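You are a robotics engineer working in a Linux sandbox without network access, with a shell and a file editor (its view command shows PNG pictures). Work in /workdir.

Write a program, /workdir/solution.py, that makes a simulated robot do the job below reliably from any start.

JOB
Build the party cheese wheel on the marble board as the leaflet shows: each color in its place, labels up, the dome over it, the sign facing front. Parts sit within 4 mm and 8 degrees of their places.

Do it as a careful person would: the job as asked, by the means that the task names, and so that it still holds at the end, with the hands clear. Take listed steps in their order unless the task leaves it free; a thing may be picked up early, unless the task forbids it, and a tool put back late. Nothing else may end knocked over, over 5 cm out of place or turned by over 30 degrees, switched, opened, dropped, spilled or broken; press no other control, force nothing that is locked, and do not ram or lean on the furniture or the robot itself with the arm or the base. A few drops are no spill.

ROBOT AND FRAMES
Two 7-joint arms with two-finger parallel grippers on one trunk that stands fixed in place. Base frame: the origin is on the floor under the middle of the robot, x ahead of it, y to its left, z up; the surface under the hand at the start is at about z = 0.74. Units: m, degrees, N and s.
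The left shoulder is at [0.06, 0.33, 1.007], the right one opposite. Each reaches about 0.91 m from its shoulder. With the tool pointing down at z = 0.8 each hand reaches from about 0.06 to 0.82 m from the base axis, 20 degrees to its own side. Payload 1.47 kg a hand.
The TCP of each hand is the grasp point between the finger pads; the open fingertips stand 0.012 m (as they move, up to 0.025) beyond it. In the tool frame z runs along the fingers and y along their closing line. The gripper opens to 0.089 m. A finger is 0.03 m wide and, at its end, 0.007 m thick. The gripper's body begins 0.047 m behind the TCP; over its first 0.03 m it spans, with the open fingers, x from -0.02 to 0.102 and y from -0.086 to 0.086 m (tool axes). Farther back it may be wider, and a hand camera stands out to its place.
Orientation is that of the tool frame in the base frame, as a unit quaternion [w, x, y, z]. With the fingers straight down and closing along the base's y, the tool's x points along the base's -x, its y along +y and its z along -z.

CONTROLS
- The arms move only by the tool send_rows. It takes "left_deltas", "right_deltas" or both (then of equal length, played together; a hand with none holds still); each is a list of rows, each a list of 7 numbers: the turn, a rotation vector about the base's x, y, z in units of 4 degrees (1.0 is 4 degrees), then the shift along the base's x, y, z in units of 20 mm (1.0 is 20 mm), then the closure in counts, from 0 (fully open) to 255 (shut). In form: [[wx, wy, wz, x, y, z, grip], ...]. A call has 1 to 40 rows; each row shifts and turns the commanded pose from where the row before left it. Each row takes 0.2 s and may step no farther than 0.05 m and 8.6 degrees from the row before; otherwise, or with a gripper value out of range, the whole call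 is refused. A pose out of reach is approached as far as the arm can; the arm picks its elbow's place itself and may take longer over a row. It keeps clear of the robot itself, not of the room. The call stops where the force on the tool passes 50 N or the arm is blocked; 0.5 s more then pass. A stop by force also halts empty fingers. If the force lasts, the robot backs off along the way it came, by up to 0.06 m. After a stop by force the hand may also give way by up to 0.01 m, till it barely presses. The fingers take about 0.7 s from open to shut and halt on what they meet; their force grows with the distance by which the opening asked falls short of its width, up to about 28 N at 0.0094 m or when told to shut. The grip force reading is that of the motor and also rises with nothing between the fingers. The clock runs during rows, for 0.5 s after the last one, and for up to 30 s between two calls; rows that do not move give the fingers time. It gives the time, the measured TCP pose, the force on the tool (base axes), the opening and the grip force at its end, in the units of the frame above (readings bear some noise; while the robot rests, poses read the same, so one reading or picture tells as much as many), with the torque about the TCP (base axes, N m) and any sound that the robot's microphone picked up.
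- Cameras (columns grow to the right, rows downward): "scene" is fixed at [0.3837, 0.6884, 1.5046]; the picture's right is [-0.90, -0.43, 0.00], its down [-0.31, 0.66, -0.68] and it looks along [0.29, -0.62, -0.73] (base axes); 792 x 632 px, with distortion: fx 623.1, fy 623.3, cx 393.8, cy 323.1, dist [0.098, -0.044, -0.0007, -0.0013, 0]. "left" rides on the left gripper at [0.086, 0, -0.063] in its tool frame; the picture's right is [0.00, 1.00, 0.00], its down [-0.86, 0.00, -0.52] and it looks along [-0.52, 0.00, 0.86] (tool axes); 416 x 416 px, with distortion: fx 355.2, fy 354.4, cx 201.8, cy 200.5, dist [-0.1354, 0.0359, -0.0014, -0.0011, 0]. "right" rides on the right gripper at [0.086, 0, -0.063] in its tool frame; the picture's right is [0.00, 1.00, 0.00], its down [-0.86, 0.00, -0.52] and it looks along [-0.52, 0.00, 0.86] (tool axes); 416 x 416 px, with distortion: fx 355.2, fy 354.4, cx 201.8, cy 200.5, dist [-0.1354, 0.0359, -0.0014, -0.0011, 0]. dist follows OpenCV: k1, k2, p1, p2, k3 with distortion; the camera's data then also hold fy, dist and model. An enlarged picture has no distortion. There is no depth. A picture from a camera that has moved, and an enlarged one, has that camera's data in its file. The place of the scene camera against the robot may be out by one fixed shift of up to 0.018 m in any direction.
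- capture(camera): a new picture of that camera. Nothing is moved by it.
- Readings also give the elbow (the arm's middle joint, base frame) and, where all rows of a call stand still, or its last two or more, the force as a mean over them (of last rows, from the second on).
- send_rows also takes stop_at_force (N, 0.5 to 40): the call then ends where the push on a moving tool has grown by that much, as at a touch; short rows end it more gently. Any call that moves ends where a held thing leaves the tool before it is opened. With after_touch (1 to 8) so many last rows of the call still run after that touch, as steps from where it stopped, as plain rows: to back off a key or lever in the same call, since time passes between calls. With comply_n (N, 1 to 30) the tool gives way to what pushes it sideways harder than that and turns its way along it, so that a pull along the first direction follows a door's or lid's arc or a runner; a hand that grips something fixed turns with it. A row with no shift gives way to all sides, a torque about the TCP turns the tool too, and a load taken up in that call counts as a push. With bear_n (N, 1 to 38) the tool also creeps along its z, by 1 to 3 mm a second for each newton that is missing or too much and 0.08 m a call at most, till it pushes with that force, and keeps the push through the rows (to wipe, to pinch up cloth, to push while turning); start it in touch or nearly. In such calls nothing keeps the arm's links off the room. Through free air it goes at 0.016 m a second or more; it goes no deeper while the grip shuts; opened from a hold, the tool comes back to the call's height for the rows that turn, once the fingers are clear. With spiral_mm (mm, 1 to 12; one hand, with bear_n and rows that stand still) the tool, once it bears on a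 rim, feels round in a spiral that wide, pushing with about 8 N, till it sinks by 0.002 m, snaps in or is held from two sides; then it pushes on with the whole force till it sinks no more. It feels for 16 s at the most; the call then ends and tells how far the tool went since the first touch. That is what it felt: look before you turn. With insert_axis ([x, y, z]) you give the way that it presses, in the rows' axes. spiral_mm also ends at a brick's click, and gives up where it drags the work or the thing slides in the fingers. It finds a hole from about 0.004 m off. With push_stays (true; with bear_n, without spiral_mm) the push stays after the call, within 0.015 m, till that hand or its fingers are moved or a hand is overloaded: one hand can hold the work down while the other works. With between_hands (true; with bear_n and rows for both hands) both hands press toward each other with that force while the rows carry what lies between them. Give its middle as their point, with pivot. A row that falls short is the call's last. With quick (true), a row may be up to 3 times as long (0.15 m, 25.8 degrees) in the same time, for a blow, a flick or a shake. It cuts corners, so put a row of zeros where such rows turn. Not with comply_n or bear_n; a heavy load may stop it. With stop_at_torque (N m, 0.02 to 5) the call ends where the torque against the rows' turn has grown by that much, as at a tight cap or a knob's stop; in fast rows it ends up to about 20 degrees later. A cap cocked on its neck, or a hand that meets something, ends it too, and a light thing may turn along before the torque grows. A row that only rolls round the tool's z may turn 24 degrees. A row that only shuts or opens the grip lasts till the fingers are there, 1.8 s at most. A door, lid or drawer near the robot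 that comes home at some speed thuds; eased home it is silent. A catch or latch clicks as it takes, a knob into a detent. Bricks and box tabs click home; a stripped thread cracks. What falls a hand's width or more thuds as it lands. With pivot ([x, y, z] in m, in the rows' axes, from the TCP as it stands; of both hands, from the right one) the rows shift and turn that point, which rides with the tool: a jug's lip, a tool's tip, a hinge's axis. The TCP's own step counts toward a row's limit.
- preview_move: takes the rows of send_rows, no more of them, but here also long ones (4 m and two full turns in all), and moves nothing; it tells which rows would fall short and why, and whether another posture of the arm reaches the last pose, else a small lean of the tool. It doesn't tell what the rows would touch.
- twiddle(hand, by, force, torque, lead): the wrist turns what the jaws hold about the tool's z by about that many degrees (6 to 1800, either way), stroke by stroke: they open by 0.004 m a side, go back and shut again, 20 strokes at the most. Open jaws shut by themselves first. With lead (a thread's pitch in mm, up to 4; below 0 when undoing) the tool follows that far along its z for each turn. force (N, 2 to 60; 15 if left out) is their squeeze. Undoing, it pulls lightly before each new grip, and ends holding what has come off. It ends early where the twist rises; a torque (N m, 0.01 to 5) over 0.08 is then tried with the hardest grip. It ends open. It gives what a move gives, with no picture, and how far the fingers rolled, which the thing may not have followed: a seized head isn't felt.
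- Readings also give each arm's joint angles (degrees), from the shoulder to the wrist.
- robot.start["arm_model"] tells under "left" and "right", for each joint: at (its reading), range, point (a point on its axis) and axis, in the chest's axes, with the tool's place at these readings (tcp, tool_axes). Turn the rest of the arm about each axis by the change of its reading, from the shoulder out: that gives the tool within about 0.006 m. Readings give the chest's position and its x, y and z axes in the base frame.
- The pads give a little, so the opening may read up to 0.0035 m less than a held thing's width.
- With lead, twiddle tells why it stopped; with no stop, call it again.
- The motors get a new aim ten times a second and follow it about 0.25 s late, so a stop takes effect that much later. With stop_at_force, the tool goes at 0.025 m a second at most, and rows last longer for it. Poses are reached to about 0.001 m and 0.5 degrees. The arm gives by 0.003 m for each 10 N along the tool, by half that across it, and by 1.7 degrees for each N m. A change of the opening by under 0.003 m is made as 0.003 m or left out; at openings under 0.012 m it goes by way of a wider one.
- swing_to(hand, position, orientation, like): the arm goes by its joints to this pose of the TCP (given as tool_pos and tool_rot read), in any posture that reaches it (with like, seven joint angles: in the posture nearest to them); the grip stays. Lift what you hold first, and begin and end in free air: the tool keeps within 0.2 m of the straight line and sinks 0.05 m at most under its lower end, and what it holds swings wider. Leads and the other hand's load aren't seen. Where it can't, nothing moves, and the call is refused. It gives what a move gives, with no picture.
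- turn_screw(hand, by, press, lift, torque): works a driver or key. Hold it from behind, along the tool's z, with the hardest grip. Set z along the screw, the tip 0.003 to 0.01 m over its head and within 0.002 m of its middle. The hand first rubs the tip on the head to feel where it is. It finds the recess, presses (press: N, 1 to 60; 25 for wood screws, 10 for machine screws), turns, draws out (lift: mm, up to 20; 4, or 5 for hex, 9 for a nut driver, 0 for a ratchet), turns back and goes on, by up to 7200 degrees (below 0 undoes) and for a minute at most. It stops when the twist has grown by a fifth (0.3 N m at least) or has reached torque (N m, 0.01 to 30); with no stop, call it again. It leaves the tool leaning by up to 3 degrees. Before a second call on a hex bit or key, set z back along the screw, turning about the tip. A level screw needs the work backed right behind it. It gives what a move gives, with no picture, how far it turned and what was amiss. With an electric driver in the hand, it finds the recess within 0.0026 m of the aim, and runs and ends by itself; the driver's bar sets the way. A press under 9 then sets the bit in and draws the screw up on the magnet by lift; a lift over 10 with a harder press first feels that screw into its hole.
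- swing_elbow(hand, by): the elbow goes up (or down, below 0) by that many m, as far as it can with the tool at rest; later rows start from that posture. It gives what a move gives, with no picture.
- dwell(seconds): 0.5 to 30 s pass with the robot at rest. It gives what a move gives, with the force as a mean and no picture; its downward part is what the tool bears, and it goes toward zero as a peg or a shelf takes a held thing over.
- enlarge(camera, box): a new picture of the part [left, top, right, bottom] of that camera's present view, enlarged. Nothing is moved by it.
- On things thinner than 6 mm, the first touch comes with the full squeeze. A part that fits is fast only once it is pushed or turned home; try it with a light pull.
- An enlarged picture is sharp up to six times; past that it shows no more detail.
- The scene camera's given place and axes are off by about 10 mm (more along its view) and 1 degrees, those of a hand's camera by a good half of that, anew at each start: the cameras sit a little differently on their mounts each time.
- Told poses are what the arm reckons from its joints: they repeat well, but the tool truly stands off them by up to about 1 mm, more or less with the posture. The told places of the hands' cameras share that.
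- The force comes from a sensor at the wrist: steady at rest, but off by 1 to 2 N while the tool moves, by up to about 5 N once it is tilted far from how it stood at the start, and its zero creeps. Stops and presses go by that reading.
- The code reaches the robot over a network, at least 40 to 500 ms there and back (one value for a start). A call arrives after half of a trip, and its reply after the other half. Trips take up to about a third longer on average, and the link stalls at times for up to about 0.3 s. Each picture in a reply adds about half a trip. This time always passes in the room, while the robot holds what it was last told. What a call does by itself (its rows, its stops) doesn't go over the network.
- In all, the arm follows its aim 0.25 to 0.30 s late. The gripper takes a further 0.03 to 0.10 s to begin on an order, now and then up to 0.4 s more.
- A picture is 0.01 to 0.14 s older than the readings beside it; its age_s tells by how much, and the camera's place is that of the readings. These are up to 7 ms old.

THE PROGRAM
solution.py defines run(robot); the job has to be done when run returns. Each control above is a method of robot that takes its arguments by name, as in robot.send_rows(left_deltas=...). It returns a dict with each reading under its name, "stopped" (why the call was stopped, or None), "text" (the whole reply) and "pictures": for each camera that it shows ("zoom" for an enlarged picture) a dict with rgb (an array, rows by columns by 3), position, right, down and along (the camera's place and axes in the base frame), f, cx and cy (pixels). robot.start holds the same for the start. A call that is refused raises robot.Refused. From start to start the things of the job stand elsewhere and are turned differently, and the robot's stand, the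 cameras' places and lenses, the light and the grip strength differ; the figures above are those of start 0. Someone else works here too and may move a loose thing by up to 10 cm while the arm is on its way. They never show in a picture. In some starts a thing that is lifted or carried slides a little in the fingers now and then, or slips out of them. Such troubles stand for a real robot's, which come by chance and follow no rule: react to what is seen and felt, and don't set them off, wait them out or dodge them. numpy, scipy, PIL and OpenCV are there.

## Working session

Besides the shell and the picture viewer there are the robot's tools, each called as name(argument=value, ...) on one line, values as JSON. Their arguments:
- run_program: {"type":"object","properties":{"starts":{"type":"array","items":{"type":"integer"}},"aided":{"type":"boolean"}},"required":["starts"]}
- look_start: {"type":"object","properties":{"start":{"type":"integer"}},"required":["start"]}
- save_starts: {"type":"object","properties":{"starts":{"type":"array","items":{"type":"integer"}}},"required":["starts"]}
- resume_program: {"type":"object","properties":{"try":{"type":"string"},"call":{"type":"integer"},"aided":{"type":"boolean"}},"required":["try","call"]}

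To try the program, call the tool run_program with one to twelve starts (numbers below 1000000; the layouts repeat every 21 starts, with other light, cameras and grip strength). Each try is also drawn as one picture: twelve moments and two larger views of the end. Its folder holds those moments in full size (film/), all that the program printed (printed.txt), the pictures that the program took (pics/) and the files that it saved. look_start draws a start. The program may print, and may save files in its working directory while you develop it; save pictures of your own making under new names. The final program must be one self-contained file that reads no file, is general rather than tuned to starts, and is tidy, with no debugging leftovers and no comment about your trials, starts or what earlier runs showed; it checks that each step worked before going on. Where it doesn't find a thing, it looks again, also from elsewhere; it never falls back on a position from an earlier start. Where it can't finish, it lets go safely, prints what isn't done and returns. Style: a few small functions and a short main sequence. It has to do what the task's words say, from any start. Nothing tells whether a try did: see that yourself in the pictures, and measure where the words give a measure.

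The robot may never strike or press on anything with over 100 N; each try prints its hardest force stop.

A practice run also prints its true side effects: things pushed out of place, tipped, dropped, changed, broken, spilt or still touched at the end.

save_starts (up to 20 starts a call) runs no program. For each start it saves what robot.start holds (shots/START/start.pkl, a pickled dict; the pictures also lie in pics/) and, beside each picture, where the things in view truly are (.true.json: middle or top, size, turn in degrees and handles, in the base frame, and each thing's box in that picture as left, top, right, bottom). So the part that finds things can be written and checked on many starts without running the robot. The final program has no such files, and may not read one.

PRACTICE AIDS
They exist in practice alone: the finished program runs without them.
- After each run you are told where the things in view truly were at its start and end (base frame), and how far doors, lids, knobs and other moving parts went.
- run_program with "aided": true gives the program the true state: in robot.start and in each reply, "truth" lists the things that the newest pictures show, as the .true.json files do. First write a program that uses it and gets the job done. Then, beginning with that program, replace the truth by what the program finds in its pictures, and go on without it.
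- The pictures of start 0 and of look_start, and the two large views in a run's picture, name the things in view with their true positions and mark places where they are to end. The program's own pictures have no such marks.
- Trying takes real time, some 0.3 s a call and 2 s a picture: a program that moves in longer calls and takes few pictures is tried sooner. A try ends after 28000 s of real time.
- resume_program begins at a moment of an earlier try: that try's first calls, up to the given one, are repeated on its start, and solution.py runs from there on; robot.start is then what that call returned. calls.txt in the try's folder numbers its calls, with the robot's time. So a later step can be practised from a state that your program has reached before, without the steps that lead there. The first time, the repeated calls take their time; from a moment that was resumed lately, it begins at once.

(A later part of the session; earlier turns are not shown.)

```bash
cd /workdir && cat src/5_survey.py
```

```text
# ---------------------------------------------------------------- finding things

# The cheeses in the leaflet's order: the pocket's angle from the socket, and the top's colour against the label's.
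CHEESES = {"swiss": (45, (0.76, 0.58, 0.07)), "pepper": (0, (0.02, 0.02, 0.02)), "cheddar": (-45, (0.72, 0.21, 0.02)),
           "sage": (-90, (0.11, 0.25, 0.08)), "brie": (-135, (0.78, 0.78, 0.8)), "edam": (180, (0.53, 0.01, 0.02)),
           "smoked": (135, (0.21, 0.07, 0.02)), "wine": (90, (0.1, 0.02, 0.11))}
PARTS = {**dict.fromkeys(CHEESES, WEDGE), "jar": JAR, "dome": DOME, "post": POST, "sign": SIGN}
LOOKOUTS = [(0.74, 0.34), (0.44, 0.32), (0.44, 0), (0.74, 0), (0.74, -0.32), (0.44, -0.3),
            (0.6, -0.46), (0.84, -0.45), (0.58, -0.16), (0.58, 0.17), (0.6, 0.5), (0.84, 0.47)]
CALIBRATION_VIEWS = [dict(distance=0.31, slants=(32, 40, 24), bearing=55), dict(distance=0.34, rolls=[-90]), dict(distance=0.28, rolls=[0]),
                     dict(distance=0.34, rolls=[90]), dict(distance=0.31, slants=(32, 40, 24), bearing=-55)]
JAR_LABEL = 134
LABEL = box(np.linspace(0.0075, 0.016, 7), np.linspace(-0.014, 0.014, 15), [0.044])


def turned_over(shape, pose, axis):
    return pose @ frame(shape.middle, 180 * np.eye(3)[axis]) @ level(*-shape.middle)


def lying(shape, down):
    """The pose in which a shape rests on the table with this direction of its own pointing down."""
    axis = np.cross(down, -UP) if abs(down[2]) < 1 else np.array([1.0, 0, 0])
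    pose = frame(turn=unit(axis) * np.degrees(np.arccos(-unit(np.array(down, float))[2])))
    return moved(pose, UP * (TABLE - apply(pose, shape.corners)[:, 2].min()))


RESTS = {shape: [lying(shape, down) for down in downs] for shape, downs in {
    WEDGE: [(0, 0, -1), (-0.383, 0.924, 0), (-0.383, -0.924, 0), (1, 0, 0), (-1, 0, 0)],
    JAR: [(0, 0, -1), (1, 0, 0)], DOME: [(0, 0, -1)], BLOCK: [(0, 0, -1)],
    POST: [(0, 0, -1), (1, 0, 0), (0, 0.997, -0.08)], SIGN: [(1, 0, 0), (-1, 0, 0)]}.items()}


def sight_board(view, poses, reach):
    """The board's score and pose in the picture of a camera that may be well off its told place."""
    sight = unit(view.eye - poses[0][:3, 3])
    _, pose = search(view, BOARD, [moved(pose, depth * sight) for depth in (0, -0.012, 0.012) for pose in poses], reach, ANY_WAY)
    fits = [fit([view], BOARD, fit([view], BOARD, moved(pose, depth * sight), ANY_WAY, window), ANY_WAY, 0.002)
            for depth, window in ((0, 0.004), (0, 0.012), (-0.01, 0.012), (0.01, 0.012))]
    return best_of([view], BOARD, fits)


def find_board(bench, arm):
    for x, y in ((0.62, -0.04), (0.55, 0.1), (0.55, -0.2), (0.45, 0)):
        view = bench.overlook(arm, x, y)
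        for pixel, _ in itertools.islice(blobs(view), 4):
            score, pose = sight_board(view, spun(BOARD, level(z=TABLE), view.ground(pixel[None], TABLE + 0.02)[0], 36), 0.045)
            if score > 0.65:
                return level(*pose[:2, 3], TABLE, heading(pose))
    raise GiveUp("the board was not found")


def find_leaflet(bench, arm):
    """The leaflet stands behind the board."""
    behind = [bench.get("board").pose @ level(0.215, 0, 0, yaw) for yaw in range(-12, 13, 3)]
    for distance in (0.55, 0.62, 0.48):
        if bench.face(arm, apply(behind[4], LEAFLET.middle * [0.6, 0, 0.6]), distance, slants=range(32, 60, 8)):
            score, pose = search(arm.picture(), LEAFLET, behind, 0.06)
            note("leaflet", score, pose)
            if score > 0.5:
                bench.things.append(Thing("leaflet", LEAFLET, pose))
                return
    raise GiveUp("the leaflet was not found")


def calibrate(bench, arm):
    """Find how the camera sits on the hand, from views of the board from several sides; tell whether they agree."""
    board, marks, sightings = bench.get("board"), BOARD.skin[::5], []
    for how in CALIBRATION_VIEWS:
        if bench.face(arm, board.middle, **how):
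            view = arm.picture(board.middle, 0.18)
            score, pose = sight_board(view, [board.pose @ level(yaw=yaw) for yaw in (0, -2, 2)], 0.036)
            note("sighting", score, pose)
            if score > 0.75:
                sightings.append((view.told, apply(inv(view.pose) @ pose, marks)))

    def misfit(values):
        mount, place, slips = frame(values[:3], values[3:6]), level(*values[6:8], TABLE, values[8]), values[9:].reshape(-1, 6)
        pairs = [(apply(inv(told @ frame(slip[:3] * 0.0004, slip[3:] * 0.05) @ mount) @ place, marks), seen)
                 for (told, seen), slip in zip(sightings, slips)]
        angles = np.array([a[:, :2] / a[:, 2:] - b[:, :2] / b[:, 2:] for a, b in pairs])
        return np.r_[angles.ravel() / 0.002, values[:3] / 0.008, values[3:6] / 0.5, values[9:]]

    if len(sightings) < 4:
        return False
    guess = np.r_[np.zeros(6), board.pose[:2, 3], heading(board.pose), np.zeros(6 * len(sightings))]
    result = least_squares(misfit, guess, x_scale="jac")
    note("mount", arm.hand, len(sightings), result.x[:9], result.fun.std(), result.x[9:].std())
    if result.fun.std() > 0.8:
        return False
    arm.mount, board.pose = frame(result.x[:3], result.x[3:6]), level(*result.x[6:8], TABLE, result.x[8])
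    return True


def get_ready(bench):
    """Find the board and the leaflet, and calibrate both cameras."""
    bench.unfold()
    bench.things.append(Thing("board", BOARD, find_board(bench, bench.arms[1])))
    for arm in bench.arms[::-1]:
        if not calibrate(bench, arm):
            bench.get("board").pose = find_board(bench, arm)
            if not calibrate(bench, arm):
                raise GiveUp(f"the {arm.hand} camera could not be calibrated")
    find_leaflet(bench, bench.arms[0])


def note_tint(view, wedge):
    """Keep the colour of a wedge's top, in linear light and against the white of its label."""
    top = box(np.linspace(-0.02, 0.003, 10), np.linspace(-1, 1, 9), [0.044])
    top[:, 1] *= 0.0157 + 0.41 * top[:, 0]
    top, label = colours(view, wedge.pose, top), colours(view, wedge.pose, LABEL)
    if len(top) > 50 and len(label) > 60 and unit(view.eye - wedge.middle) @ wedge.pose[:3, 2] > 0.4:
        wedge.tints.append((top[np.argsort(top.sum(1))[6:22]].mean(0) / label[np.argsort(-label.sum(1))[:25]].mean(0)) ** 2.2)


def name_wedges(bench):
    """Give the free names to the unchecked wedges whose colours suit them best. Shade darkens a colour, sheen adds white."""
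    wedges = [thing for thing in bench.things if thing.shape is WEDGE and not thing.checked]
    names = [name for name in CHEESES if not any(thing.checked and thing.name == name for thing in bench.things)]
    shades = np.linspace(0.3, 1.2, 19)[:, None]
    misfits = np.full((len(wedges), len(names)), 0.1)
    for misfit, wedge in zip(misfits, wedges):
        wedge.name = "wedge"
        if wedge.tints and names:
            excess = np.array(wedge.tints)[:, None, None] - shades[..., None] * [CHEESES[name][1] for name in names]
            sheen = excess.mean(3).clip(0)
            misfit[:] = (norm(excess - sheen[..., None], axis=3) + 0.12 * sheen + 0.05 * np.abs(np.log(shades))).min(1).mean(0)
    for row, column in zip(*linear_sum_assignment(misfits)):
        if misfits[row, column] < misfits[row].min() + 0.07:
            wedges[row].name = names[column]


def turn_wedge(view, wedge):
    """A wedge has the same outline either way up; its top is the side with writing on it."""
    sight = unit(view.eye - wedge.middle) @ wedge.pose[:3, 2]
    poses = [wedge.pose, turned_over(WEDGE, wedge.pose, 0)][::1 if sight > 0 else -1]
    label = colours(view, poses[0], LABEL).sum(1)
    note("label", sight, len(label), np.percentile(label, [8, 90]) if len(label) else 0)
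    if abs(sight) > 0.25 and len(label) > 90:
        wedge.pose = poses[int(np.percentile(label, 8) > 0.82 * np.percentile(label, 90))]


def turn_sign(view, sign):
    """Make the sign's x point away from its written side. The blank line in the writing lies above the middle."""
    sight = unit(view.eye - sign.middle) @ sign.pose[:3, 0]
    face = apply(sign.pose, box([0.0015 * np.sign(sight)], np.linspace(-0.028, 0.028, 40), np.linspace(0.017, 0.041, 13)))
    if abs(sight) > 0.2 and view.sees(face).mean() > 0.95:
        red = view.at(view.rgb, view.project(face))[:, 0].reshape(40, 13)
        ink = (red < 0.75 * np.percentile(red, 85, axis=0)).mean(0)
        note("ink", sight, ink)
        if (ink.mean() > 0.05) != (sight < 0):
            sign.pose = turned_over(SIGN, sign.pose, 2)
        if ink[-3:].mean() > ink[:3].mean() + 0.1:
            sign.pose = turned_over(SIGN, sign.pose, 0)


def turn_lying_jar(view, jar):
    """The lid is lighter than the foot."""
    lid, foot = (colours(view, jar.pose, np.vstack([toward(view, jar.pose) * 0.022 + z * UP for z in zs])) for zs in
                 (np.linspace(0.055, 0.06, 10), np.linspace(0.004, 0.009, 10)))
    note("lid", lid.mean(0), foot.mean(0))
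    if not jar.upright and len(lid) and len(foot) and np.ptp(np.median(foot, axis=0)) > np.ptp(np.median(lid, axis=0)):
        jar.pose = turned_over(JAR, jar.pose, 0)


def toward(view, pose):
    """The direction to the camera, in a thing's own x and y."""
    return unit(apply(inv(pose), view.eye) * [1, 1, 0])


def turn_the_right_way(view, thing):
    """Choose, among the poses that give a thing the same outline, the one that its colours show."""
    if thing.shape is WEDGE:
        turn_wedge(view, thing)
        note_tint(view, thing)
    elif thing.shape is SIGN:
        turn_sign(view, thing)
    elif thing.shape is JAR and not thing.upright:
        turn_lying_jar(view, thing)


def turn_jar_by_its_label(views, jar):
    """Make the upright jar's x point to the middle of its label, which is lighter than its lid."""
    angles, outward = np.arange(-180, 180, 2), arc(1, 0, steps=180)[:-1]
    lid = min(np.median(colours(view, jar.pose, arc(0.012, 0.064))[:, 1]) for view in views)
    votes = np.zeros(len(angles))
    for view in views:
        middle = fit([view], JAR, jar.pose, ON_TABLE)[:3, 3]
        band = middle + 0.0222 * outward + np.linspace(0.029, 0.043, 8)[:, None, None] * UP
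        facing = (unit((view.eye - band[0]) * [1, 1, 0]) * outward).sum(1)
        shade = np.percentile(view.at(view.rgb, view.project(band))[..., 1], 80, axis=0)
        votes += (facing - 0.3).clip(0) * view.sees(band[0]) * view.sees(band[-1]) * (shade / lid - 1.15).clip(-0.3, 0.3)
    match = np.clip(JAR_LABEL / 2 - np.abs(wrap(angles[:, None] - angles)), -4, 4) @ np.tanh(votes / 0.03)
    jar.pose = level(*jar.pose[:3, 3], angles[match.argmax()])
    note("jar label", len(views), jar.pose)


def inspect(bench, thing):
    """Look at a thing from several sides, to see just how it lies."""
    views = [bench.screened(view, thing) for view in bench.look_round(thing.middle, thing.shape.radius + 0.02)]
    fits = [fit(views, thing.shape, thing.pose, slack) for slack in (ON_TABLE, ANY_WAY)]
    scores = [best_of(views, thing.shape, [pose])[0] if views else 0 for pose in fits]
    note("inspect", thing, len(views), *scores, *fits)
    if max(scores) < 0.45:
        lose(bench, thing)
    thing.pose = fits[int(scores[1] > scores[0] + 0.05)]
    for view in views:
        turn_the_right_way(view, thing)
    if thing.shape is JAR and thing.upright:
        turn_jar_by_its_label(views, thing)


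def lacking(bench):
    names = {thing.name for thing in bench.things}
    return [name for name in PARTS if name not in names]


def is_known(bench, view, pixel):
    """Whether the pixel shows the fingers or a known thing."""
    point = view.ground(pixel[None], TABLE + 0.001)
    fingers, tool = view.screens[0]
    bodies = [(fingers.opaque, tool)] + [(thing.shape.bulk, thing.pose) for thing in bench.things]
    return any(hidden(apply(inv(pose), point), apply(inv(pose), view.eye), solids, 0.004)[0] for solids, pose in bodies)


def identify(view, point, fallen):
    """The shape that best explains what a picture shows in line with a point: score, shape and pose."""
    pixel, found = view.project(point)[None], []
    for shape, rests in RESTS.items():
        for rest in rests if fallen else rests[:shape is not SIGN]:
            count = 1 if shape in (JAR, DOME) and abs(rest[2, 2]) > 0.9 else 24
            poses = spun(shape, rest, view.ground(pixel, apply(rest, shape.middle)[2])[0], count)
            score, pose = search(view, shape, poses, min(0.012 + 0.4 * shape.radius, 0.045), on_table=True)
            found.append((score, shape, pose))
    return max(found, key=lambda candidate: candidate[0])


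def take_in(bench, view, shape, pose):
    """Add a thing that has been found, in place of an older sighting of it."""
    name = {WEDGE: "wedge", BLOCK: "block"}.get(shape) or next(name for name in PARTS if PARTS[name] is shape)
    thing = Thing(name, shape, pose)
    bench.forget(bench.get(name) if shape is not WEDGE else None)
    bench.things.append(thing)
    turn_the_right_way(view, thing)
    if shape is BLOCK and not bench.get("sign"):
        score, pose = search(bench.screened(view), SIGN, [pose @ SIGN_IN_BLOCK], 0.004, IN_SLOT, axes=pose)
        note("sign in block", score)
        if score > 0.45:
            take_in(bench, view, SIGN, pose)


def scan(bench, x, y, fallen):
    """Look down on a place, and closer at whatever is new there."""
    arm = bench.nearest_arm((x, y))
    view = bench.overlook(arm, x, y)
    for pixel, thickness in itertools.islice(blobs(view), 80):
        if thickness > 0.008 and (np.abs(pixel - view.size / 2) < 0.45 * view.size).all() and not is_known(bench, view, pixel):
            point = view.ground(pixel[None], TABLE + 0.03)[0]
            score, shape, pose = identify(view, point, fallen)
            if score > 0.4:
                close = bench.screened(arm.picture(apply(pose, shape.middle), max(0.09, shape.radius + 0.025)))
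                score, shape, pose = identify(close, apply(pose, shape.middle), fallen)
                note("identified", point, thickness, score, shape, pose)
                if score > 0.6:
                    take_in(bench, close, shape, pose)
    for thing in bench.things:
        if thing.shape is WEDGE and not thing.checked and rate(bench.screened(view, thing), WEDGE, thing.pose)[0] > 0.5:
            note_tint(view, thing)
    name_wedges(bench)


def survey(bench):
    """Look over the whole table, and from further places for what is still lacking."""
    for count, (x, y) in enumerate(LOOKOUTS):
        if count < 6 or lacking(bench):
            scan(bench, x, y + bench.get("board").pose[1, 3], fallen=False)


def look_for(bench, name, near):
    """Look for a lost part, however it may lie, beginning near a point."""
    places = [(x, y + bench.get("board").pose[1, 3]) for x, y in LOOKOUTS]
    for x, y in [near[:2], *sorted(places, key=lambda place: norm(place - near[:2]))]:
        scan(bench, x, y, fallen=True)
        if bench.get(name):
            return
    raise GiveUp(f"the {name} was not found")


def lose(bench, thing):
    bench.forget(thing, bench.get("block") if thing.shape is SIGN else None)
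    raise Trouble("it is no longer where it was")


def locate(bench, arm, thing, slack=ON_TABLE):
    """Measure a thing anew in a picture from where the hand is, and return that picture."""
    view = bench.screened(arm.picture(thing.middle, thing.shape.radius + 0.02), thing)
    if thing.shape is SIGN and thing.upright:
        poses = [thing.pose @ frame(turn=(0, lean, 0)) for lean in (0, -3, 3)]
        score, pose = search(view, SIGN, poses, 0.006, IN_SLOT, axes=thing.pose)
    else:
        score, pose = search(view, thing.shape, [moved(level(yaw=yaw) @ moved(thing.pose, -thing.middle), thing.middle) for yaw in (0, -12, 12)], 0.012, slack)
    note("locate", thing, score, pose)
    if score < 0.45:
        lose(bench, thing)
    if thing.shape in (JAR, DOME) and thing.upright:
        pose = pose @ level(yaw=heading(thing.pose) - heading(pose))
    thing.pose = pose
    return view
```

```bash
cd /workdir && cat src/6_plan.py src/7_handling.py; cat dev/build.sh; ls dev src
```

```text
# ---------------------------------------------------------------- choosing a grip

SPARE = 0.012
HOVER = 0.055


def pinches(shape, headings, width, heights, axes=np.eye(4), asides=(0,), leans=range(-180, 180, 15), cost=0.0):
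    """Grips on a line of contact that runs up the given axes: the tool's pose in the shape's frame, the width and a cost."""
    tip, hand = fingertip(width), Gripper.at(width + SPARE).shape
    contact = apply(axes, box([0], [0], np.linspace(*heights, 40)))
    anchors = np.linspace(heights[0] + 0.004, heights[1] - 0.004, round(np.ptp(heights) / 0.008) + 1)
    for lean, z, aside in itertools.product(leans, anchors, asides):
        tilted = DOWN @ frame(turn=(0, lean, 0)) @ level(aside, 0, 0.006 - tip)
        poses = [axes @ level(0, 0, z, yaw) @ tilted for yaw in headings]
        x, _, along = apply(inv(poses[0]), contact).T
        covered = np.ptp(heights) * ((np.abs(x) < 0.0135) & (along < tip - 0.001) & (along > tip - 0.035)).mean()
        if covered > 0.007 and hand.distance(poses[0], shape.skin).min() > 0.003:
            yield from ((pose, width, cost + 0.6 * max(0.02 / covered - 1, 0) + 0.2 * (aside / 0.009) ** 2) for pose in poses)


@functools.cache
def grips_for(shape):
    """The grips on a shape. Those off its middle keep the fingertips off the table when it lies on its side."""
    asides, slants = (0, -0.0045, 0.0045, -0.009, 0.009), [lean for lean in range(-150, 151, 15) if abs(lean) >= 30]
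    if shape is WEDGE:
        grips = [*pinches(WEDGE, (90, -90), 0.052, (0.002, 0.042), asides=asides),
                 *pinches(WEDGE, (0, 180), 0.044, (-0.008, 0.016), frame((0, 0, 0.022), (0, 90, 0)) @ level(yaw=90), cost=1.0)]
        for side in (1, -1):
            grips += pinches(WEDGE, (22.5 * side, 180 + 22.5 * side), 0.053, (0.002, 0.042), level(0.0105, -0.0043 * side),
                             leans=range(-45, 46, 15), cost=1.5)
            grips += pinches(WEDGE, (90, -90), 0.052, (0.01, 0.034), level(y=0.004 * side), asides[-2:], slants, cost=3.0)
    elif shape is JAR:
        grips = pinches(JAR, range(0, 360, 15), 0.044, (0.002, 0.0625))
    elif shape is DOME:
        grips = pinches(DOME, range(0, 360, 15), 0.03, (0.092, 0.107), leans=range(-30, 46, 15))
    elif shape is POST:
        grips = [*pinches(POST, (0, 180), 0.032, (0.1, 0.1155)), *pinches(POST, (90, -90), 0.012, (0.085, 0.1155), cost=1.0)]
        for side in (1, -1):
            grips += pinches(POST, (0, 180), 0.032, (0.1, 0.1155), level(0.002 * side), asides, slants, cost=2.0)
    else:
        grips = [*pinches(SIGN, (0, 180), 0.07, (0, 0.058)), *pinches(SIGN, (90, -90), 0.003, (0, 0.058), cost=2.0)]
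        for side in (1, -1):
            grips += pinches(SIGN, (0, 180), 0.07, (0.014, 0.044), level(0.006 * side), (0, -0.009, 0.009), slants, cost=3.0)
    return tuple(np.array(column) for column in zip(*grips))


def reach_costs(bench, shape, pose):
    """What each grip on a shape at this pose costs each arm, heeding the table but no other thing."""
    grips, widths, costs = grips_for(shape)
    tools = pose @ grips
    lowest = tools[:, 2, 3].copy()
    for width in np.unique(widths):
        lowest[widths == width] += (tools[widths == width, 2, :3] @ Gripper.at(width).shape.corners.T).min(1)
    lean = np.degrees(np.arcsin(tools[:, 2, 0].clip(-1, 1)))
    costs = np.where(lowest > TABLE + 0.0005, costs / 2 + ((lean - 15) / 40) ** 2, np.inf)
    for mishap in bench.mishaps:
        costs += 3 * (norm(tools[:, :3, 3] - mishap[:3, 3], axis=1) < 0.015) * (np.einsum("nij,ij->n", tools[:, :3, :3], mishap[:3, :3]) > 2.95)
    return np.concatenate([costs + np.maximum(strain(arm.hand, tools), strain(arm.hand, backed_off(tools, HOVER)))
                           for arm in bench.arms])


def hand_room(bench, thing, tool, width):
    """The least room round the hand as it grips or lets go of a thing at a tool pose, and as it comes or leaves."""
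    room = np.inf
    for height, opening in ((0, width), (0, width + SPARE), (0.02, width + SPARE), (HOVER, width + SPARE)):
        if room > 0.0006:
            room = min(room, bench.clearance(backed_off(tool, height), opening, thing))
    return room


def early_release(bench, thing, tool, width):
    """How far above a tool pose the fingers have to stop, so as not to touch the neighbours."""
    if hand_room(bench, thing, moved(tool, 0.007 * UP), width) <= 0.0006:
        return np.inf
    return next(height for height in np.linspace(0, 0.007, 8) if hand_room(bench, thing, moved(tool, height * UP), width) > 0.0006)


def crowding(bench, thing, tool, width, seating=False):
    """The cost of other things being near to the hand at a tool pose. A wedge may be left to slide the last bit into its pocket."""
    room = hand_room(bench, thing, tool, width)
    if room > 0.0006:
        return max(0.0, 1 - room / 0.008) ** 2
    return 1 + (early_release(bench, thing, tool, width) / 0.004) ** 2 if seating and thing.shape is WEDGE else np.inf


def free_spots(bench, thing):
    """Places on the table with room to put a thing down: near to it, between the arms and before each."""
    spots = box(np.arange(0.4, 0.75, 0.02), np.arange(-0.4, 0.41, 0.02), [TABLE + 0.02])
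    room = np.min([np.minimum(other.shape.distance(other.pose, spots), other.shape.distance(other.pose, spots - 0.015 * UP))
                   for other in bench.things if other is not thing], axis=0)
    worth = np.minimum(room - thing.shape.radius, 0.04) * 6
    return [spots[np.argmax(worth - norm(spots[:, :2] - near, axis=1))] for near in (thing.middle[:2], (0.45, 0), (0.5, 0.22), (0.5, -0.22))]


def stopovers(bench, thing, rests):
    poses = [pose for spot in free_spots(bench, thing) for rest in rests for pose in spun(thing.shape, rest, spot, 12)]
    if thing.shape is SIGN and bench.get("block"):
        poses += [bench.get("block").pose @ SIGN_IN_BLOCK @ level(yaw=yaw) for yaw in (0, 180)]
    return poses


def cheapest(costs, goals):
    """The cheapest chain of moves from pose 0 to one of the goals, as (from, to, column), and its cost."""
    ahead = np.where(np.isin(np.arange(len(costs)), goals), 0.0, np.inf)
    moves = {}
    for _ in range(3 if len(costs) > len(goals) + 1 else 1):
        arrivals = costs + ahead[:, None]
        totals = costs + arrivals.min(0) + 4
        for start in np.flatnonzero(totals.min(1) < ahead):
            column = totals[start].argmin()
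            ahead[start], moves[start] = totals[start, column], (start, arrivals[:, column].argmin(), column)
    chain = [moves[0]] if 0 in moves else []
    while chain and chain[-1][1] in moves:
        chain.append(moves[chain[-1][1]])
    return chain, ahead[0]


def plan(bench, thing, goals):
    """The first move toward one of the goals, by way of the table if need be: arm, grip, width and where to."""
    grips, widths, _ = grips_for(thing.shape)
    stops = stopovers(bench, thing, RESTS[thing.shape][:1 if thing.upright else 5])
    for poses, limit in (([thing.pose, *goals], 10), ([thing.pose, *goals, *stops], np.inf)):
        costs, checked = np.array([reach_costs(bench, thing.shape, pose) for pose in poses]), set()
        while True:
            chain, total = cheapest(costs, range(1, len(goals) + 1))
            if not total < limit:
                break
            unchecked = {(at, column % len(grips)) for *ends, column in chain for at in ends} - checked
            if not unchecked:
                arm, index = divmod(chain[0][2], len(grips))
                note("plan", thing, bench.arms[arm].hand, len(chain), total, len(checked), widths[index], thing.pose @ grips[index], poses[chain[0][1]])
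                return bench.arms[arm], grips[index], widths[index], poses[chain[0][1]]
            for at, index in unchecked:
                costs[at, index::len(grips)] += crowding(bench, thing, poses[at] @ grips[index], widths[index], 0 < at <= len(goals))
            checked |= unchecked
    raise Trouble("no grip takes it there")


# ---------------------------------------------------------------- handling

# How deep each part goes into its seat, and where to feel for the seat when the part stands on its rim.
SINK = {WEDGE: 0.012, JAR: 0.008, DOME: 0.012, POST: 0.022, SIGN: 0.012}
NUDGES = 0.0007 * np.array([(0, 0, 0), (0, 0, 0), (1, 0, 0), (-1, 0, 0), (0, 1, 0), (0, -1, 0), (2, 0, 0), (-2, 0, 0)])


def seats(bench, name):
    """The poses in which a part is in its place."""
    board = bench.get("board").pose
    if name in CHEESES:
        return [board @ level(yaw=CHEESES[name][0]) @ level(WEDGE_RADIUS, 0, 0.02)]
    if name == "jar":
        return [board @ level(z=0.02, yaw=180)]
    if name == "dome":
        return [board @ level(z=0.02, yaw=yaw) for yaw in range(0, 360, 15)]
    if name == "post":
        return [board @ level(SOCKET, 0, 0.024, yaw) for yaw in (0, 180)]
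    post = bench.get("post").pose
    return [post @ SIGN_IN_POST @ level(yaw=0 if post[:3, 0] @ board[:3, 0] > 0 else 180)]


def in_place(bench, name):
    thing = bench.get(name)
    if not thing or name == "sign" and not in_place(bench, "post"):
        return False
    return any(distance < 0.0035 and angle < 7.6 for distance, angle in (gap(thing.pose, seat) for seat in seats(bench, name)))


def check_identity(bench, view, thing):
    """Make sure that a wedge is the cheese it was taken for, and that the sign faces the way it seemed to."""
    name, pose = thing.name, thing.pose
    if thing.shape is WEDGE:
        note_tint(view, thing)
        name_wedges(bench)
    elif thing.shape is SIGN:
        turn_sign_by_its_writing(view, thing)
    if thing.name != name or thing.pose is not pose:
        raise Trouble("it looks different from near by")


def pick(bench, arm, thing, grip, width):
    """Look at a thing from above it and again with the fingers round it, then grip and lift it."""
    arm.set_opening(width + SPARE)
    bench.go(arm, moved(thing.pose @ grip, HOVER * UP))
    check_identity(bench, locate(bench, arm, thing), thing)
    top = moved(thing.pose @ grip, HOVER * UP)
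    try:
        if not (arm.shift_to(top) and arm.lower(HOVER)):
            raise Trouble("the fingers met something")
        locate(bench, arm, thing)
        if gap(arm.pose, thing.pose @ grip)[0] > 0.005:
            raise Trouble("it is not between the fingers")
        arm.aim(thing.pose @ grip, apply(inv(grip), thing.shape.middle))
        arm.set_opening(0)
        note("gripped", thing, arm.opening, width)
        if not -0.004 < arm.opening - width < 0.003:
            raise Trouble("the grip did not take")
    except Trouble:
        arm.set_opening(width + SPARE)
        arm.shift_to(top)
        raise
    arm.load, arm.grip, arm.width = thing, grip, arm.opening
    arm.rise(0.03)


def measure_load(bench, arm, base):
    """Measure, in one picture, how the load sits in the fingers and where its seat's base is."""
    thing, tool = arm.load, arm.pose
    expected = tool @ inv(arm.grip)
    view = bench.screened(arm.picture(apply(expected, thing.shape.middle * 0.5), 0.035 + thing.shape.radius), thing)
    pose = fit([view], thing.shape, expected, IN_HAND, 0.003, tool)
    score = rate(view, thing.shape, pose)[0]
    if score < 0.55:
        pads = tool @ level(z=0.015)
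        slid = [moved(pads @ frame(turn=(0, angle, 0)) @ inv(pads) @ expected, -drop * UP)
                for angle in range(-30, 31, 5) for drop in (0, 0.005, 0.01)]
        score, pose = max((score, pose), search(view, thing.shape, slid, 0.005, IN_HAND, axes=tool), key=lambda found: found[0])
    note("in hand", thing, score, (inv(tool) @ pose - inv(arm.grip))[:3, 3] * 1000, turn_between(inv(arm.grip), inv(tool) @ pose))
    if score < 0.4:
        raise Trouble("it is not seen in the fingers")
    thing.pose, arm.grip = pose, inv(pose) @ tool
    if base:
        measure_base(bench, view, base)


def measure_base(bench, view, base):
    slack = (0.003, 0.003, 0.0002, 1, 1, 2) if base.shape is POST else (0.003, 0.003, 0.0002, 0.01, 0.01, 1)
    score, pose = search(bench.screened(view, base), base.shape, [base.pose], 0.004, slack)
    note("base", base, score, pose)
    if score < 0.35:
        raise Trouble(f"the {base.name} is not where it was")
    base.pose = pose if base.shape is POST else level(*pose[:2, 3], TABLE, heading(pose))


def support(bench, thing, pose):
    """What a thing at this pose stands in, if not on the table."""
    under = pose[None, :3, 3] - 0.005 * UP
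    return next((other for other in bench.things if other is not thing and other.shape.distance(other.pose, under)[0] < 0), None)


def lower_into(arm, goal, sink, early):
    """Lower the load till it touches, or to where it has to be let go early; tell whether it is in."""
    def height():
        return (arm.pose @ inv(arm.grip) - goal)[2, 3]

    foot = inv(arm.grip)[:3, 3]
    arm.aim(moved(goal @ arm.grip, height() * UP), foot)
    if arm.lower(height() - sink - 0.004):
        arm.aim(moved(goal @ arm.grip, (sink + 0.004) * UP), foot)
        arm.lower(height() - (early or -0.004))
    if not arm.holds:
        raise Trouble("it slipped from the fingers")
    note("lowered", arm.load, height() * 1000, early, np.array(arm.state[arm.hand + "_contact_force"]))
    return height() < max(0.004, early + 0.0015)


def let_go(arm, pose):
    thing, arm.load, arm.grip = arm.load, None, None
    thing.pose = pose
    arm.set_opening(arm.opening + SPARE)
    arm.rise(HOVER)


def put(bench, arm, goal):
    """Carry the load over its goal, look, and set it down; try again while it stands on a rim."""
    thing = arm.load
    base = support(bench, thing, goal)
    sink = SINK[thing.shape] if base else 0.0
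    # The dark post is seen better beside its dark socket than over it.
    aside = goal[:3, 1] * np.sign(goal[1, 1]) * (0.036 if arm.hand == "left" else -0.036) * bool(base and thing.shape is POST)
    for nudge in NUDGES:
        over = next(pose for pose in (moved(goal @ arm.grip, height * UP) for height in np.arange(0.02, 0.3, 0.005))
                    if bench.is_clear(arm, pose))
        bench.go(arm, moved(over, aside))
        offset = inv(base.pose) @ goal if base else None
        measure_load(bench, arm, base)
        goal = base.pose @ offset if base else goal
        early = min(early_release(bench, thing, goal @ arm.grip, arm.width), 0.007) if base and thing.shape is WEDGE else 0
        if lower_into(arm, moved(goal, goal[:3, :3] @ nudge), sink, early):
            let_go(arm, goal)
            locate(bench, arm, thing, SEATED if base and thing.shape is WEDGE else ON_TABLE)
            return
        arm.rise(0.015)
    raise Trouble("it does not go in")


def put_aside(bench, arm):
    """Set the load down on the nearest free place that the grip allows."""
    thing = arm.load
    poses = np.array(stopovers(bench, thing, RESTS[thing.shape][:1]))
    costs = strain(arm.hand, poses @ arm.grip) + [5 * gap(arm.pose, pose @ arm.grip)[0] + gap(arm.pose, pose @ arm.grip)[1] / 90 for pose in poses]
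    for index in np.argsort(costs):
        if costs[index] + crowding(bench, thing, poses[index] @ arm.grip, arm.width) < np.inf:
            bench.go(arm, moved(poses[index] @ arm.grip, 0.03 * UP))
            break
    arm.lower(arm.pose[2, 3] - TABLE)
    let_go(arm, arm.pose @ inv(arm.grip))
    bench.forget(thing)


def free_hands(bench):
    """After trouble: set down what is still held, and forget the place of what was lost."""
    for arm in bench.arms:
        if arm.load:
            arm.rest(3)
        if arm.holds:
            arm.shift_to(moved(arm.pose, 0.03 * UP))
            put_aside(bench, arm)
        elif arm.load:
            arm.load.pose = arm.pose @ inv(arm.grip)
            bench.forget(arm.load)
            arm.load = arm.grip = None
            arm.rise(HOVER)
            arm.set_opening(OPEN)


def move_on(bench, thing):
    """Make one move toward a part's place. What has fallen over is first stood up on the table."""
    if thing.shape is JAR and thing.upright:
        turn_jar_by_its_label(bench, thing)
    goals = seats(bench, thing.name) if thing.upright or thing.shape is SIGN else stopovers(bench, thing, RESTS[thing.shape][:1])
    arm, grip, width, goal = plan(bench, thing, goals)
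    pick(bench, arm, thing, grip, width)
    put(bench, arm, goal)


def review(bench):
    """Look at the board again, and forget whatever is no longer seen where it was put."""
    board, arm = bench.get("board"), bench.nearest_arm(bench.get("board").middle)
    seated = [bench.get(name) for name in PARTS if in_place(bench, name)]
    if bench.face(arm, board.middle + 0.04 * UP, 0.3, slants=range(8, 60, 8)):
        measure_base(bench, arm.picture(board.middle, 0.18), board)
        for thing in seated:
            with contextlib.suppress(Trouble):
                locate(bench, arm, thing)


def build_in(bench, name):
    """Bring a part to its place, looking for it and starting over as often as is needed."""
    for _ in range(8):
        try:
            free_hands(bench)
            if not bench.get(name):
                look_for(bench, name, bench.last_seen.get(name, bench.get("board").middle))
            if not in_place(bench, name):
                move_on(bench, bench.get(name))
            if in_place(bench, name):
                return
        except Trouble as trouble:
            print(f"{name}: {trouble}")
    raise GiveUp(f"the {name} could not be placed")


def build(bench, names):
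    """Place these parts in their order, till a last look finds them all in place."""
    for _ in range(3):
        for name in names:
            build_in(bench, name)
        review(bench)
        if all(in_place(bench, name) for name in names):
            return
    raise GiveUp("the parts do not stay in place")


def run(robot):
    bench = Bench(robot)
    try:
        get_ready(bench)
        survey(bench)
        build(bench, [*CHEESES, "jar"])
        build(bench, ["dome", "post", "sign"])
    except (Trouble, GiveUp) as trouble:
        print(f"Stopped: {trouble}.")
    with contextlib.suppress(Trouble):
        free_hands(bench)
    for arm in bench.arms:
        with contextlib.suppress(Trouble):
            bench.park(arm)
    undone = [name for name in PARTS if not in_place(bench, name)]
    print("Not in place: " + ", ".join(undone) if undone else "The party wheel is built.")
#!/bin/bash
# usage: build.sh [extra files]; "final" builds without harness
cd /workdir
if [ "$1" = final ]; then cat src/[0-9]*.py | grep -v '^ *note(' > solution.py; else cat src/[0-9]*.py dev/notes.py "$@" dev/harness.py > solution.py; fi
cat src/[0-9]*.py dev/notes.py > dev/sol.py
python3 -c "import ast;ast.parse(open('solution.py').read())"
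dev:
ba.py
ba2.py
ba_mounts.pkl
ba_mounts2.pkl
ba_runs.txt
base.py
build.sh
cal1.py
cal2.py
cal3.npy
cal3b.npy
dims.py
e1.py
e2.py
e3.py
e4.py
ed.py
geo.py
harness.py
logs.py
m1.png
m2.png
m3.png
mont.py
notes.py
o1.py
o2.py
o3.py
o4.py
o5.py
o6.py
o7.py
o8.py
o9.py
ortho0.py
sol.py
src_013
src_015
t_cal.py
t_cal2.py
t_fk.py
t_last.py
t_plan.py
t_q.py
t_show.py
t_sim.py
t_st.py
t_survey.py
t_tint.py
t_tmp.py
tints.pkl
v1.py
v2.py

src:
1_geometry.py
2_vision.py
3_arm.py
4_bench.py
5_survey.py
6_plan.py
7_handling.py
```

```bash
cd /workdir && cat dev/harness.py dev/notes.py dev/logs.py dev/ed.py dev/t_plan.py dev/t_sim.py dev/t_show.py dev/t_st.py; ls; ls runs 2>/dev/null | tail -30
```

```text
# ================================================================ DEV HARNESS
import pickle as _pickle, time as _time, traceback as _tb, builtins as _bi, sys as _sys
_LOG = []
_TAG = ['']
_SHORT = []
def print(*a):
    t = ' '.join(str(x) for x in a)
    note('PRINT', t); _SHORT.append(t[:90])
_View_init = View.__init__
def _view_init(self, picture, mount, screens):
    _View_init(self, picture, mount, screens)
    self.picture = picture
View.__init__ = _view_init
_Bench_init = Bench.__init__
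def _bench_init(self, robot):
    global _B
    _Bench_init(self, robot); _B = self
Bench.__init__ = _bench_init
_Arm_picture = Arm.picture
def _picture(self, target=None, radius=0.0):
    view = _Arm_picture(self, target, radius)
    f = _sys._getframe(1); callers = []
    while f and len(callers) < 3: callers.append(f.f_code.co_name); f = f.f_back
    pic = dict(view.picture); pic['rgb'] = cv2.imencode('.png', pic['rgb'])[1]
    _LOG.append(dict(hand=self.hand, tag=_TAG[0], caller='<'.join(callers), pic=pic, mount=self.mount.copy(), tool=self.pose, opening=self.opening,
                     target=None if target is None else np.array(target), radius=radius, truth=_R.last_truth, call=_R.calls,
                     things=[(t.name, _NAMES.get(t.shape, 'LEAFLET'), t.pose.copy()) for t in _B.things],
                     load=self.load.name if self.load else None, grip=self.grip))
    return view
Arm.picture = _picture
class _Robot:
    def __init__(self, robot):
        self._r = robot; self.start = robot.start; self.Refused = robot.Refused; self.calls = 0; self.last_truth = robot.start.get('truth'); self.states = []; self.seen = {t['name']: t for t in robot.start.get('truth') or []}
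    def __getattr__(self, name):
        f = getattr(self._r, name)
        def call(**k):
            self.calls += 1
            try:
                r = f(**k)
            except self.Refused as e:
                note('REFUSED', name, str(e)[:300]); raise
            if r.get('truth') is not None:
                self.last_truth = r['truth']
                for t in r['truth']:
                    o = self.seen.get(t['name'])
                    held = any(a.load and (a.load.name in t['name'] or a.load.name == 'wedge') for a in _B.arms) and not (t['name'] == 'sign post' and any(a.load and a.load.name == 'sign' for a in _B.arms))
                    if o and not held and (norm(np.subtract(o['centre'], t['centre'])) > 0.0018 or abs(wrap(o['yaw'] - t['yaw'])) > 2.5):
                        note('   truth', t['name'][:8], o['centre'], o['yaw'], '->', t['centre'], t['yaw'], 'tilt', t['tilt'])
                    if not o or norm(np.subtract(o['centre'], t['centre'])) > 0.0018 or abs(wrap(o['yaw'] - t['yaw'])) > 2.5: self.seen[t['name']] = t
            if name != 'enlarge': self.states.append((self.calls, name, k, {a: b for a, b in r.items() if a not in ('pictures', 'text', 'truth')}))
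            if r.get('stopped') and 'as much as was asked' not in r['stopped']: note('STOPPED', name, r['stopped'][:300])
            for l in r.get('text', '').split('\n'):
                if 'sound' in l or 'heard' in l: note('SOUND', l[:200])
            return r
        return call
_run = run
def run(robot):
    global _R
    _R = _Robot(robot)
    t = _time.process_time()
    try:
        _run(_R)
    except Exception:
        note(_tb.format_exc()); _SHORT.append('CRASH ' + _tb.format_exc()[-300:])
    finally:
        _pickle.dump(_LOG, open('log.pkl', 'wb'))
        _pickle.dump(_R.states, open('states.pkl', 'wb'))
        note('calls', _R.calls, 'pictures', len(_LOG), 'cpu', round(_time.process_time() - t))
        open('notes.txt', 'w').write('\n'.join(_NOTES) + '\n')
        _bi.print(' | '.join(_SHORT[-8:]))


# ================================================================ DEV NOTES
_NOTES = []
_NAMES = {WEDGE: 'WEDGE', JAR: 'JAR', DOME: 'DOME', POST: 'POST', SIGN: 'SIGN', BLOCK: 'BLOCK', BOARD: 'BOARD'}
def _fmt(a):
    if isinstance(a, Thing): return a.name
    if isinstance(a, Shape): return _NAMES.get(a, '?')
    if isinstance(a, np.ndarray) and a.shape == (4, 4):
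        if a[2, 2] < -0.3 and a[2, 3] > 0: return f"<{a[0,3]*1000:.1f} {a[1,3]*1000:.1f} {a[2,3]*1000:.1f} yaw {heading(a):.1f} lean {np.degrees(np.arcsin(np.clip(a[2,0],-1,1))):.0f}/{np.degrees(np.arcsin(np.clip(a[2,1],-1,1))):.0f}>"
        return f"<{a[0,3]*1000:.1f} {a[1,3]*1000:.1f} {a[2,3]*1000:.1f} yaw {heading(a):.1f} tilt {np.degrees(np.arccos(np.clip(a[2,2],-1,1))):.1f}>"
    if isinstance(a, np.ndarray): return str(a.round(4).tolist())
    if isinstance(a, float): return f"{a:.4g}"
    return str(a)
def note(*args):
    g = globals()
    line = (f"[c{g['_R'].calls} p{len(g['_LOG'])-1}] " if '_R' in g else '') + ' '.join(_fmt(a) for a in args)
    _NOTES.append(line)
    if '_R' not in g and not g.get('QUIET'): print(line)
import pickle, glob, numpy as np, cv2
from sol import *
from mont import mont
def load(run):
    p=run if run.startswith('/') else glob.glob('/workdir/runs/'+run)[0]
    L=pickle.load(open(p+'/log.pkl','rb'))
    for e in L: e['pic']['rgb']=cv2.imdecode(e['pic']['rgb'],1)
    return L
def view_of(e,mount=None):
    return View(e['pic'],e['mount'] if mount is None else mount,[(Gripper.at(e['opening']).shape,e['tool'])])
def draw(e,view,items,scale=1):
    im=cv2.resize(e['pic']['rgb'],None,fx=scale,fy=scale,interpolation=cv2.INTER_CUBIC).copy()
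    for shape,pose,col in items:
        _,px,_,_,_=view.outline(shape,pose)
        for p in px: cv2.circle(im,(int((p[0]+.5)*scale*8),int((p[1]+.5)*scale*8)),6,col,-1,cv2.LINE_AA,3)
    return im
def true_pose(t):
    n=t['name']; c=t['centre']
    if 'cheese piece' in n: return WEDGE,level(c[0],c[1],c[2]-0.022,t['yaw']-90)
    if 'jar' in n: return JAR,level(c[0],c[1],c[2]-0.032,t['yaw']-90)
    if 'dome' in n: return DOME,level(c[0],c[1],c[2]-0.0545,t['yaw'])
    if 'post' in n: return POST,level(c[0],c[1],c[2]-0.058,t['yaw']+90)
    if 'sign' in n: return SIGN,level(c[0],c[1],c[2]-0.029,t['yaw']+90)
    if 'board' in n: return BOARD,level(c[0]-0.018,c[1],TABLE,t['yaw']+90)
def sub(p,a,b,n=1):
    p='/workdir/src/'+p if not p.startswith('/') else p
    s=open(p).read(); assert a in s,(p,a); open(p,'w').write(s.replace(a,b) if n==0 else s.replace(a,b,n))
def block(p,start,end,new):
    p='/workdir/src/'+p
    s=open(p).read(); i=s.index(start); j=s.index(end,i+1) if end else len(s); open(p,'w').write(s[:i]+new+s[j:])
from logs import *
import sol,json,sys,time
sol.QUIET=True
class R: start={}
def truth(s):
    T={}
    for f in glob.glob(f'/workdir/shots/{s%21}/pics/*true*'):
        for t in json.load(open(f))['things']: T[t['name']]=t
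    return T
def bench_for(s):
    b=Bench(R)
    for n,t in truth(s).items():
        r=true_pose(t)
        if r:
            name=n.split()[0] if r[0] is WEDGE else {JAR:'jar',DOME:'dome',POST:'post',SIGN:'sign',BOARD:'board'}[r[0]]
            p=r[1]
            if name!='sign': p[2,3]=TABLE
            b.things.append(Thing(name,r[0],p))
    if b.get('sign'): b.things.append(Thing('block',BLOCK,b.get('sign').pose@inv(SIGN_IN_BLOCK)))
    b.things.append(Thing('leaflet',LEAFLET,b.get('board').pose@level(.198,-.065,0,1)))
    return b
if __name__=='__main__':
  for s in eval(sys.argv[1]):
    b=bench_for(s); out=[]; t0=time.time()
    for n in PARTS:
        th=b.get(n)
        if not th: out.append(n+':missing'); continue
        for k in range(4):
            t=time.time()
            try: arm,grip,w,goal=plan(b,th,seats(b,n))
            except Trouble: out.append(n+':FAIL'); th.pose=seats(b,n)[0]; break
            l=sol._NOTES[-1].split(); tool=goal@grip
            e=early_release(b,th,tool,w)
            th.pose=goal
            ok=in_place(b,n)
            if float(l[4])>6.5 or not ok or e or time.time()-t>3 or n in('post','sign','dome'): out.append(f"{n}:{arm.hand[0]}{float(l[4]):.1f}/w{w*1000:.0f}/l{np.degrees(np.arcsin(tool[2,0])):.0f}"+(f"/e{e*1000:.0f}" if e else '')+('' if ok else '>')+(f'({time.time()-t:.0f}s)' if time.time()-t>3 else ''))
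            if ok: break
    print(s,*out,flush=True)
# kinematic dry run with a fake robot
from t_plan import *
class Fake:
    class Refused(Exception): pass
    def __init__(s,st): s.start=dict(st); s.start['stopped']=None; s.st=s.start; s.log=[]
    def set(s,h,pose,q):
        s.st=dict(s.st); x,y,z,w=Rotation.from_matrix(pose[:3,:3]).as_quat()
        s.st[h+'_tool_pos']=pose[:3,3]; s.st[h+'_tool_rot']=[w,x,y,z]; s.st[h+'_joint angles']=q; return s.st
    def swing_to(s,hand,position,orientation,like):
        a=s.b.arms[hand=='right']; w,x,y,z=orientation; P=frame(position,Rotation.from_quat([x,y,z,w]).as_rotvec(degrees=True))
        e=gap(a.linkage(np.array(like))[0],P); r=a.model['range']
        s.log.append((s.tag,e[0]*1000,e[1],np.min([np.array(like)-r[:,0],r[:,1]-np.array(like)]),like))
        return s.set(hand,P,like)
    def send_rows(s,**k):
        h='left' if 'left_deltas' in k else 'right'; a=s.b.arms[h=='right']; rows=np.array(k[h+'_deltas']); P=a.pose
        Q=frame(P[:3,3]+rows[:,3:6].sum(0)*.02,rows[:,:3].sum(0)*4)@moved(P,-P[:3,3])
        q=list(a.postures([P,*line(h,P,Q)]))[-1]
        s.st=dict(s.st); s.st[h+'_width']=OPEN*(1-rows[-1,6]/255)
        return s.set(h,Q,q)
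def fake_bench(s):
    r=Fake(pickle.load(open(f'/workdir/shots/{s}/start.pkl','rb'))); R.start=r.start
    b=bench_for(s); b.arms=[Arm(r,'left'),Arm(r,'right')]; r.b=b; return r,b
def carry(b,arm,th,grip,w,goal):
    arm.set_opening(w+SPARE); b.go(arm,moved(th.pose@grip,HOVER*UP)); arm.lower(HOVER); arm.set_opening(w); arm.load,arm.grip,arm.width=th,grip,w; arm.rise(.03)
    over=next(p for p in (moved(goal@grip,h*UP) for h in np.arange(.02,.3,.005)) if b.is_clear(arm,p)); b.go(arm,over); arm.shift_to(goal@grip); let_go(arm,goal)
if __name__=='__main__':
  np.set_printoptions(suppress=True,precision=0,linewidth=170)
  for s in eval(sys.argv[1]):
    try: r,b=fake_bench(s)
    except AttributeError: continue
    t0=time.time(); out=[]; r.tag='park'
    b.unfold()
    for a in b.arms[::-1]:
        r.tag='cal'; out.append(''.join('x' if b.face(a,b.get('board').middle,**how) else '-' for how in CALIBRATION_VIEWS))
    r.tag='leaf'; out.append(b.face(a,apply(b.get('board').pose@level(.215),LEAFLET.middle*[.6,0,.6]),.55,slants=range(32,60,8)))
    Arm.picture=lambda *a:None
    r.tag='scan'
    for x,y in LOOKOUTS[:6]: b.overlook(b.nearest_arm((x,y+b.get('board').pose[1,3])),x,y+b.get('board').pose[1,3])
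    n0=len(r.log)
    for n in PARTS:
        th=b.get(n); r.tag=n
        if not th: continue
        if n=='jar': out.append(''.join('x' if b.face(b.nearest_arm(th.middle),th.middle,.28,bearing=be,slants=(32,40,24,48)) else '-' for be in(-60,0,60)))
        for k in range(4):
            try: arm,grip,w,goal=plan(b,th,seats(b,n))
            except Trouble: out.append(n+':FAIL'); th.pose=seats(b,n)[0]; break
            carry(b,arm,th,grip,w,goal)
            if in_place(b,n): break
            out.append(n+'>')
    Q=np.array([l[4] for l in r.log]); 
    print(s,*out,'swings',n0,len(r.log)-n0,'max q3,q5',np.abs(Q[:,[2,4]]).max(0),'min q6',Q[:,5].min().round(),'cpu',round(time.time()-t0),[(l[0],round(l[1],1),round(l[2],1),round(l[3])) for l in r.log if l[1]>.5 or l[2]>.3 or l[3]<2][:5],flush=True)
from logs import *
import sys
L=load(sys.argv[1]); ims=[]; idx=eval(sys.argv[2]); S=int(sys.argv[3]) if len(sys.argv)>3 else 500; mode=sys.argv[4] if len(sys.argv)>4 else 'n'
SH=dict(WEDGE=WEDGE,JAR=JAR,DOME=DOME,POST=POST,SIGN=SIGN,BLOCK=BLOCK,BOARD=BOARD,LEAFLET=LEAFLET)
for i in idx:
    e=L[i]; v=view_of(e); it=[]
    if 'n' in mode and i+1<len(L): it+=[(SH[s],p,(255,0,0)) for n,s,p in L[i+1]['things'] if n!=e['load']]
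    if 'g' in mode and e['load']: it+=[(SH[[s for n,s,p in e['things'] if n==e['load']][0]],e['tool']@inv(L[i+1]['grip'] if L[i+1]['grip'] is not None else e['grip']),(255,255,0))]
    if 't' in mode: it+=[(*true_pose(t),(0,255,0)) for t in e['truth'] or [] if true_pose(t)]
    im=cv2.resize(draw(e,v,it),(S,S),interpolation=cv2.INTER_AREA); cv2.putText(im,f"{i} {e['hand'][0]} {e['caller'][:22]}",(4,14),0,.5,(255,255,0)); ims.append(im)
C=min(len(ims),2000//S); ims+=[0*ims[0]]*(-len(ims)%C)
cv2.imwrite('m1.png',np.vstack([np.hstack(ims[k:k+C]) for k in range(0,len(ims),C)])[:,:,::-1])
import pickle,sys,glob,numpy as np
from scipy.spatial.transform import Rotation as R
S=pickle.load(open(glob.glob('/workdir/runs/'+sys.argv[1])[0]+'/states.pkl','rb')); a,b=int(sys.argv[2]),int(sys.argv[3])
prev=None
for c,name,k,r in S:
    if a<=c<=b:
        h=k.get('hand') or ('left' if 'left_deltas' in k else 'right')
        p=np.array(r[h+'_tool_pos'])*1000; d=(p-np.array(prev[h+'_tool_pos'])*1000)
        q=lambda s:R.from_quat(np.roll(s[h+'_tool_rot'],-1)); dr=(q(r)*q(prev).inv()).as_rotvec(degrees=True)
        if name=='send_rows': rows=np.array(k[h+'_deltas']); ask=f"n{len(rows)} ask {(rows[:,3:6].sum(0)*20).round(1)} {(rows[:,:3].sum(0)*4).round(1)}"
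        else: ask=f"{name} err {(p-np.array(k['position'])*1000).round(1)}" if 'position' in k else name
        print(c,h[0],ask,'got',d.round(1),dr.round(1),'w',r[h+'_width'],'F',r[h+'_contact_force'],'t',r['time_s'],(r['stopped'] or '')[:30])
    prev=r
dev
pics
runs
shots
solution.py
src
start0
003_start3
004_start3
005_start3
006_start3
007_start3
008_start3
009_start0
009_start7
010_start0
011_start0
012_start0
013_start0
013_start3
014_start0
014_start1
015_start1
015_start2
015_start3
015_start4
015_start5
015_start6
```

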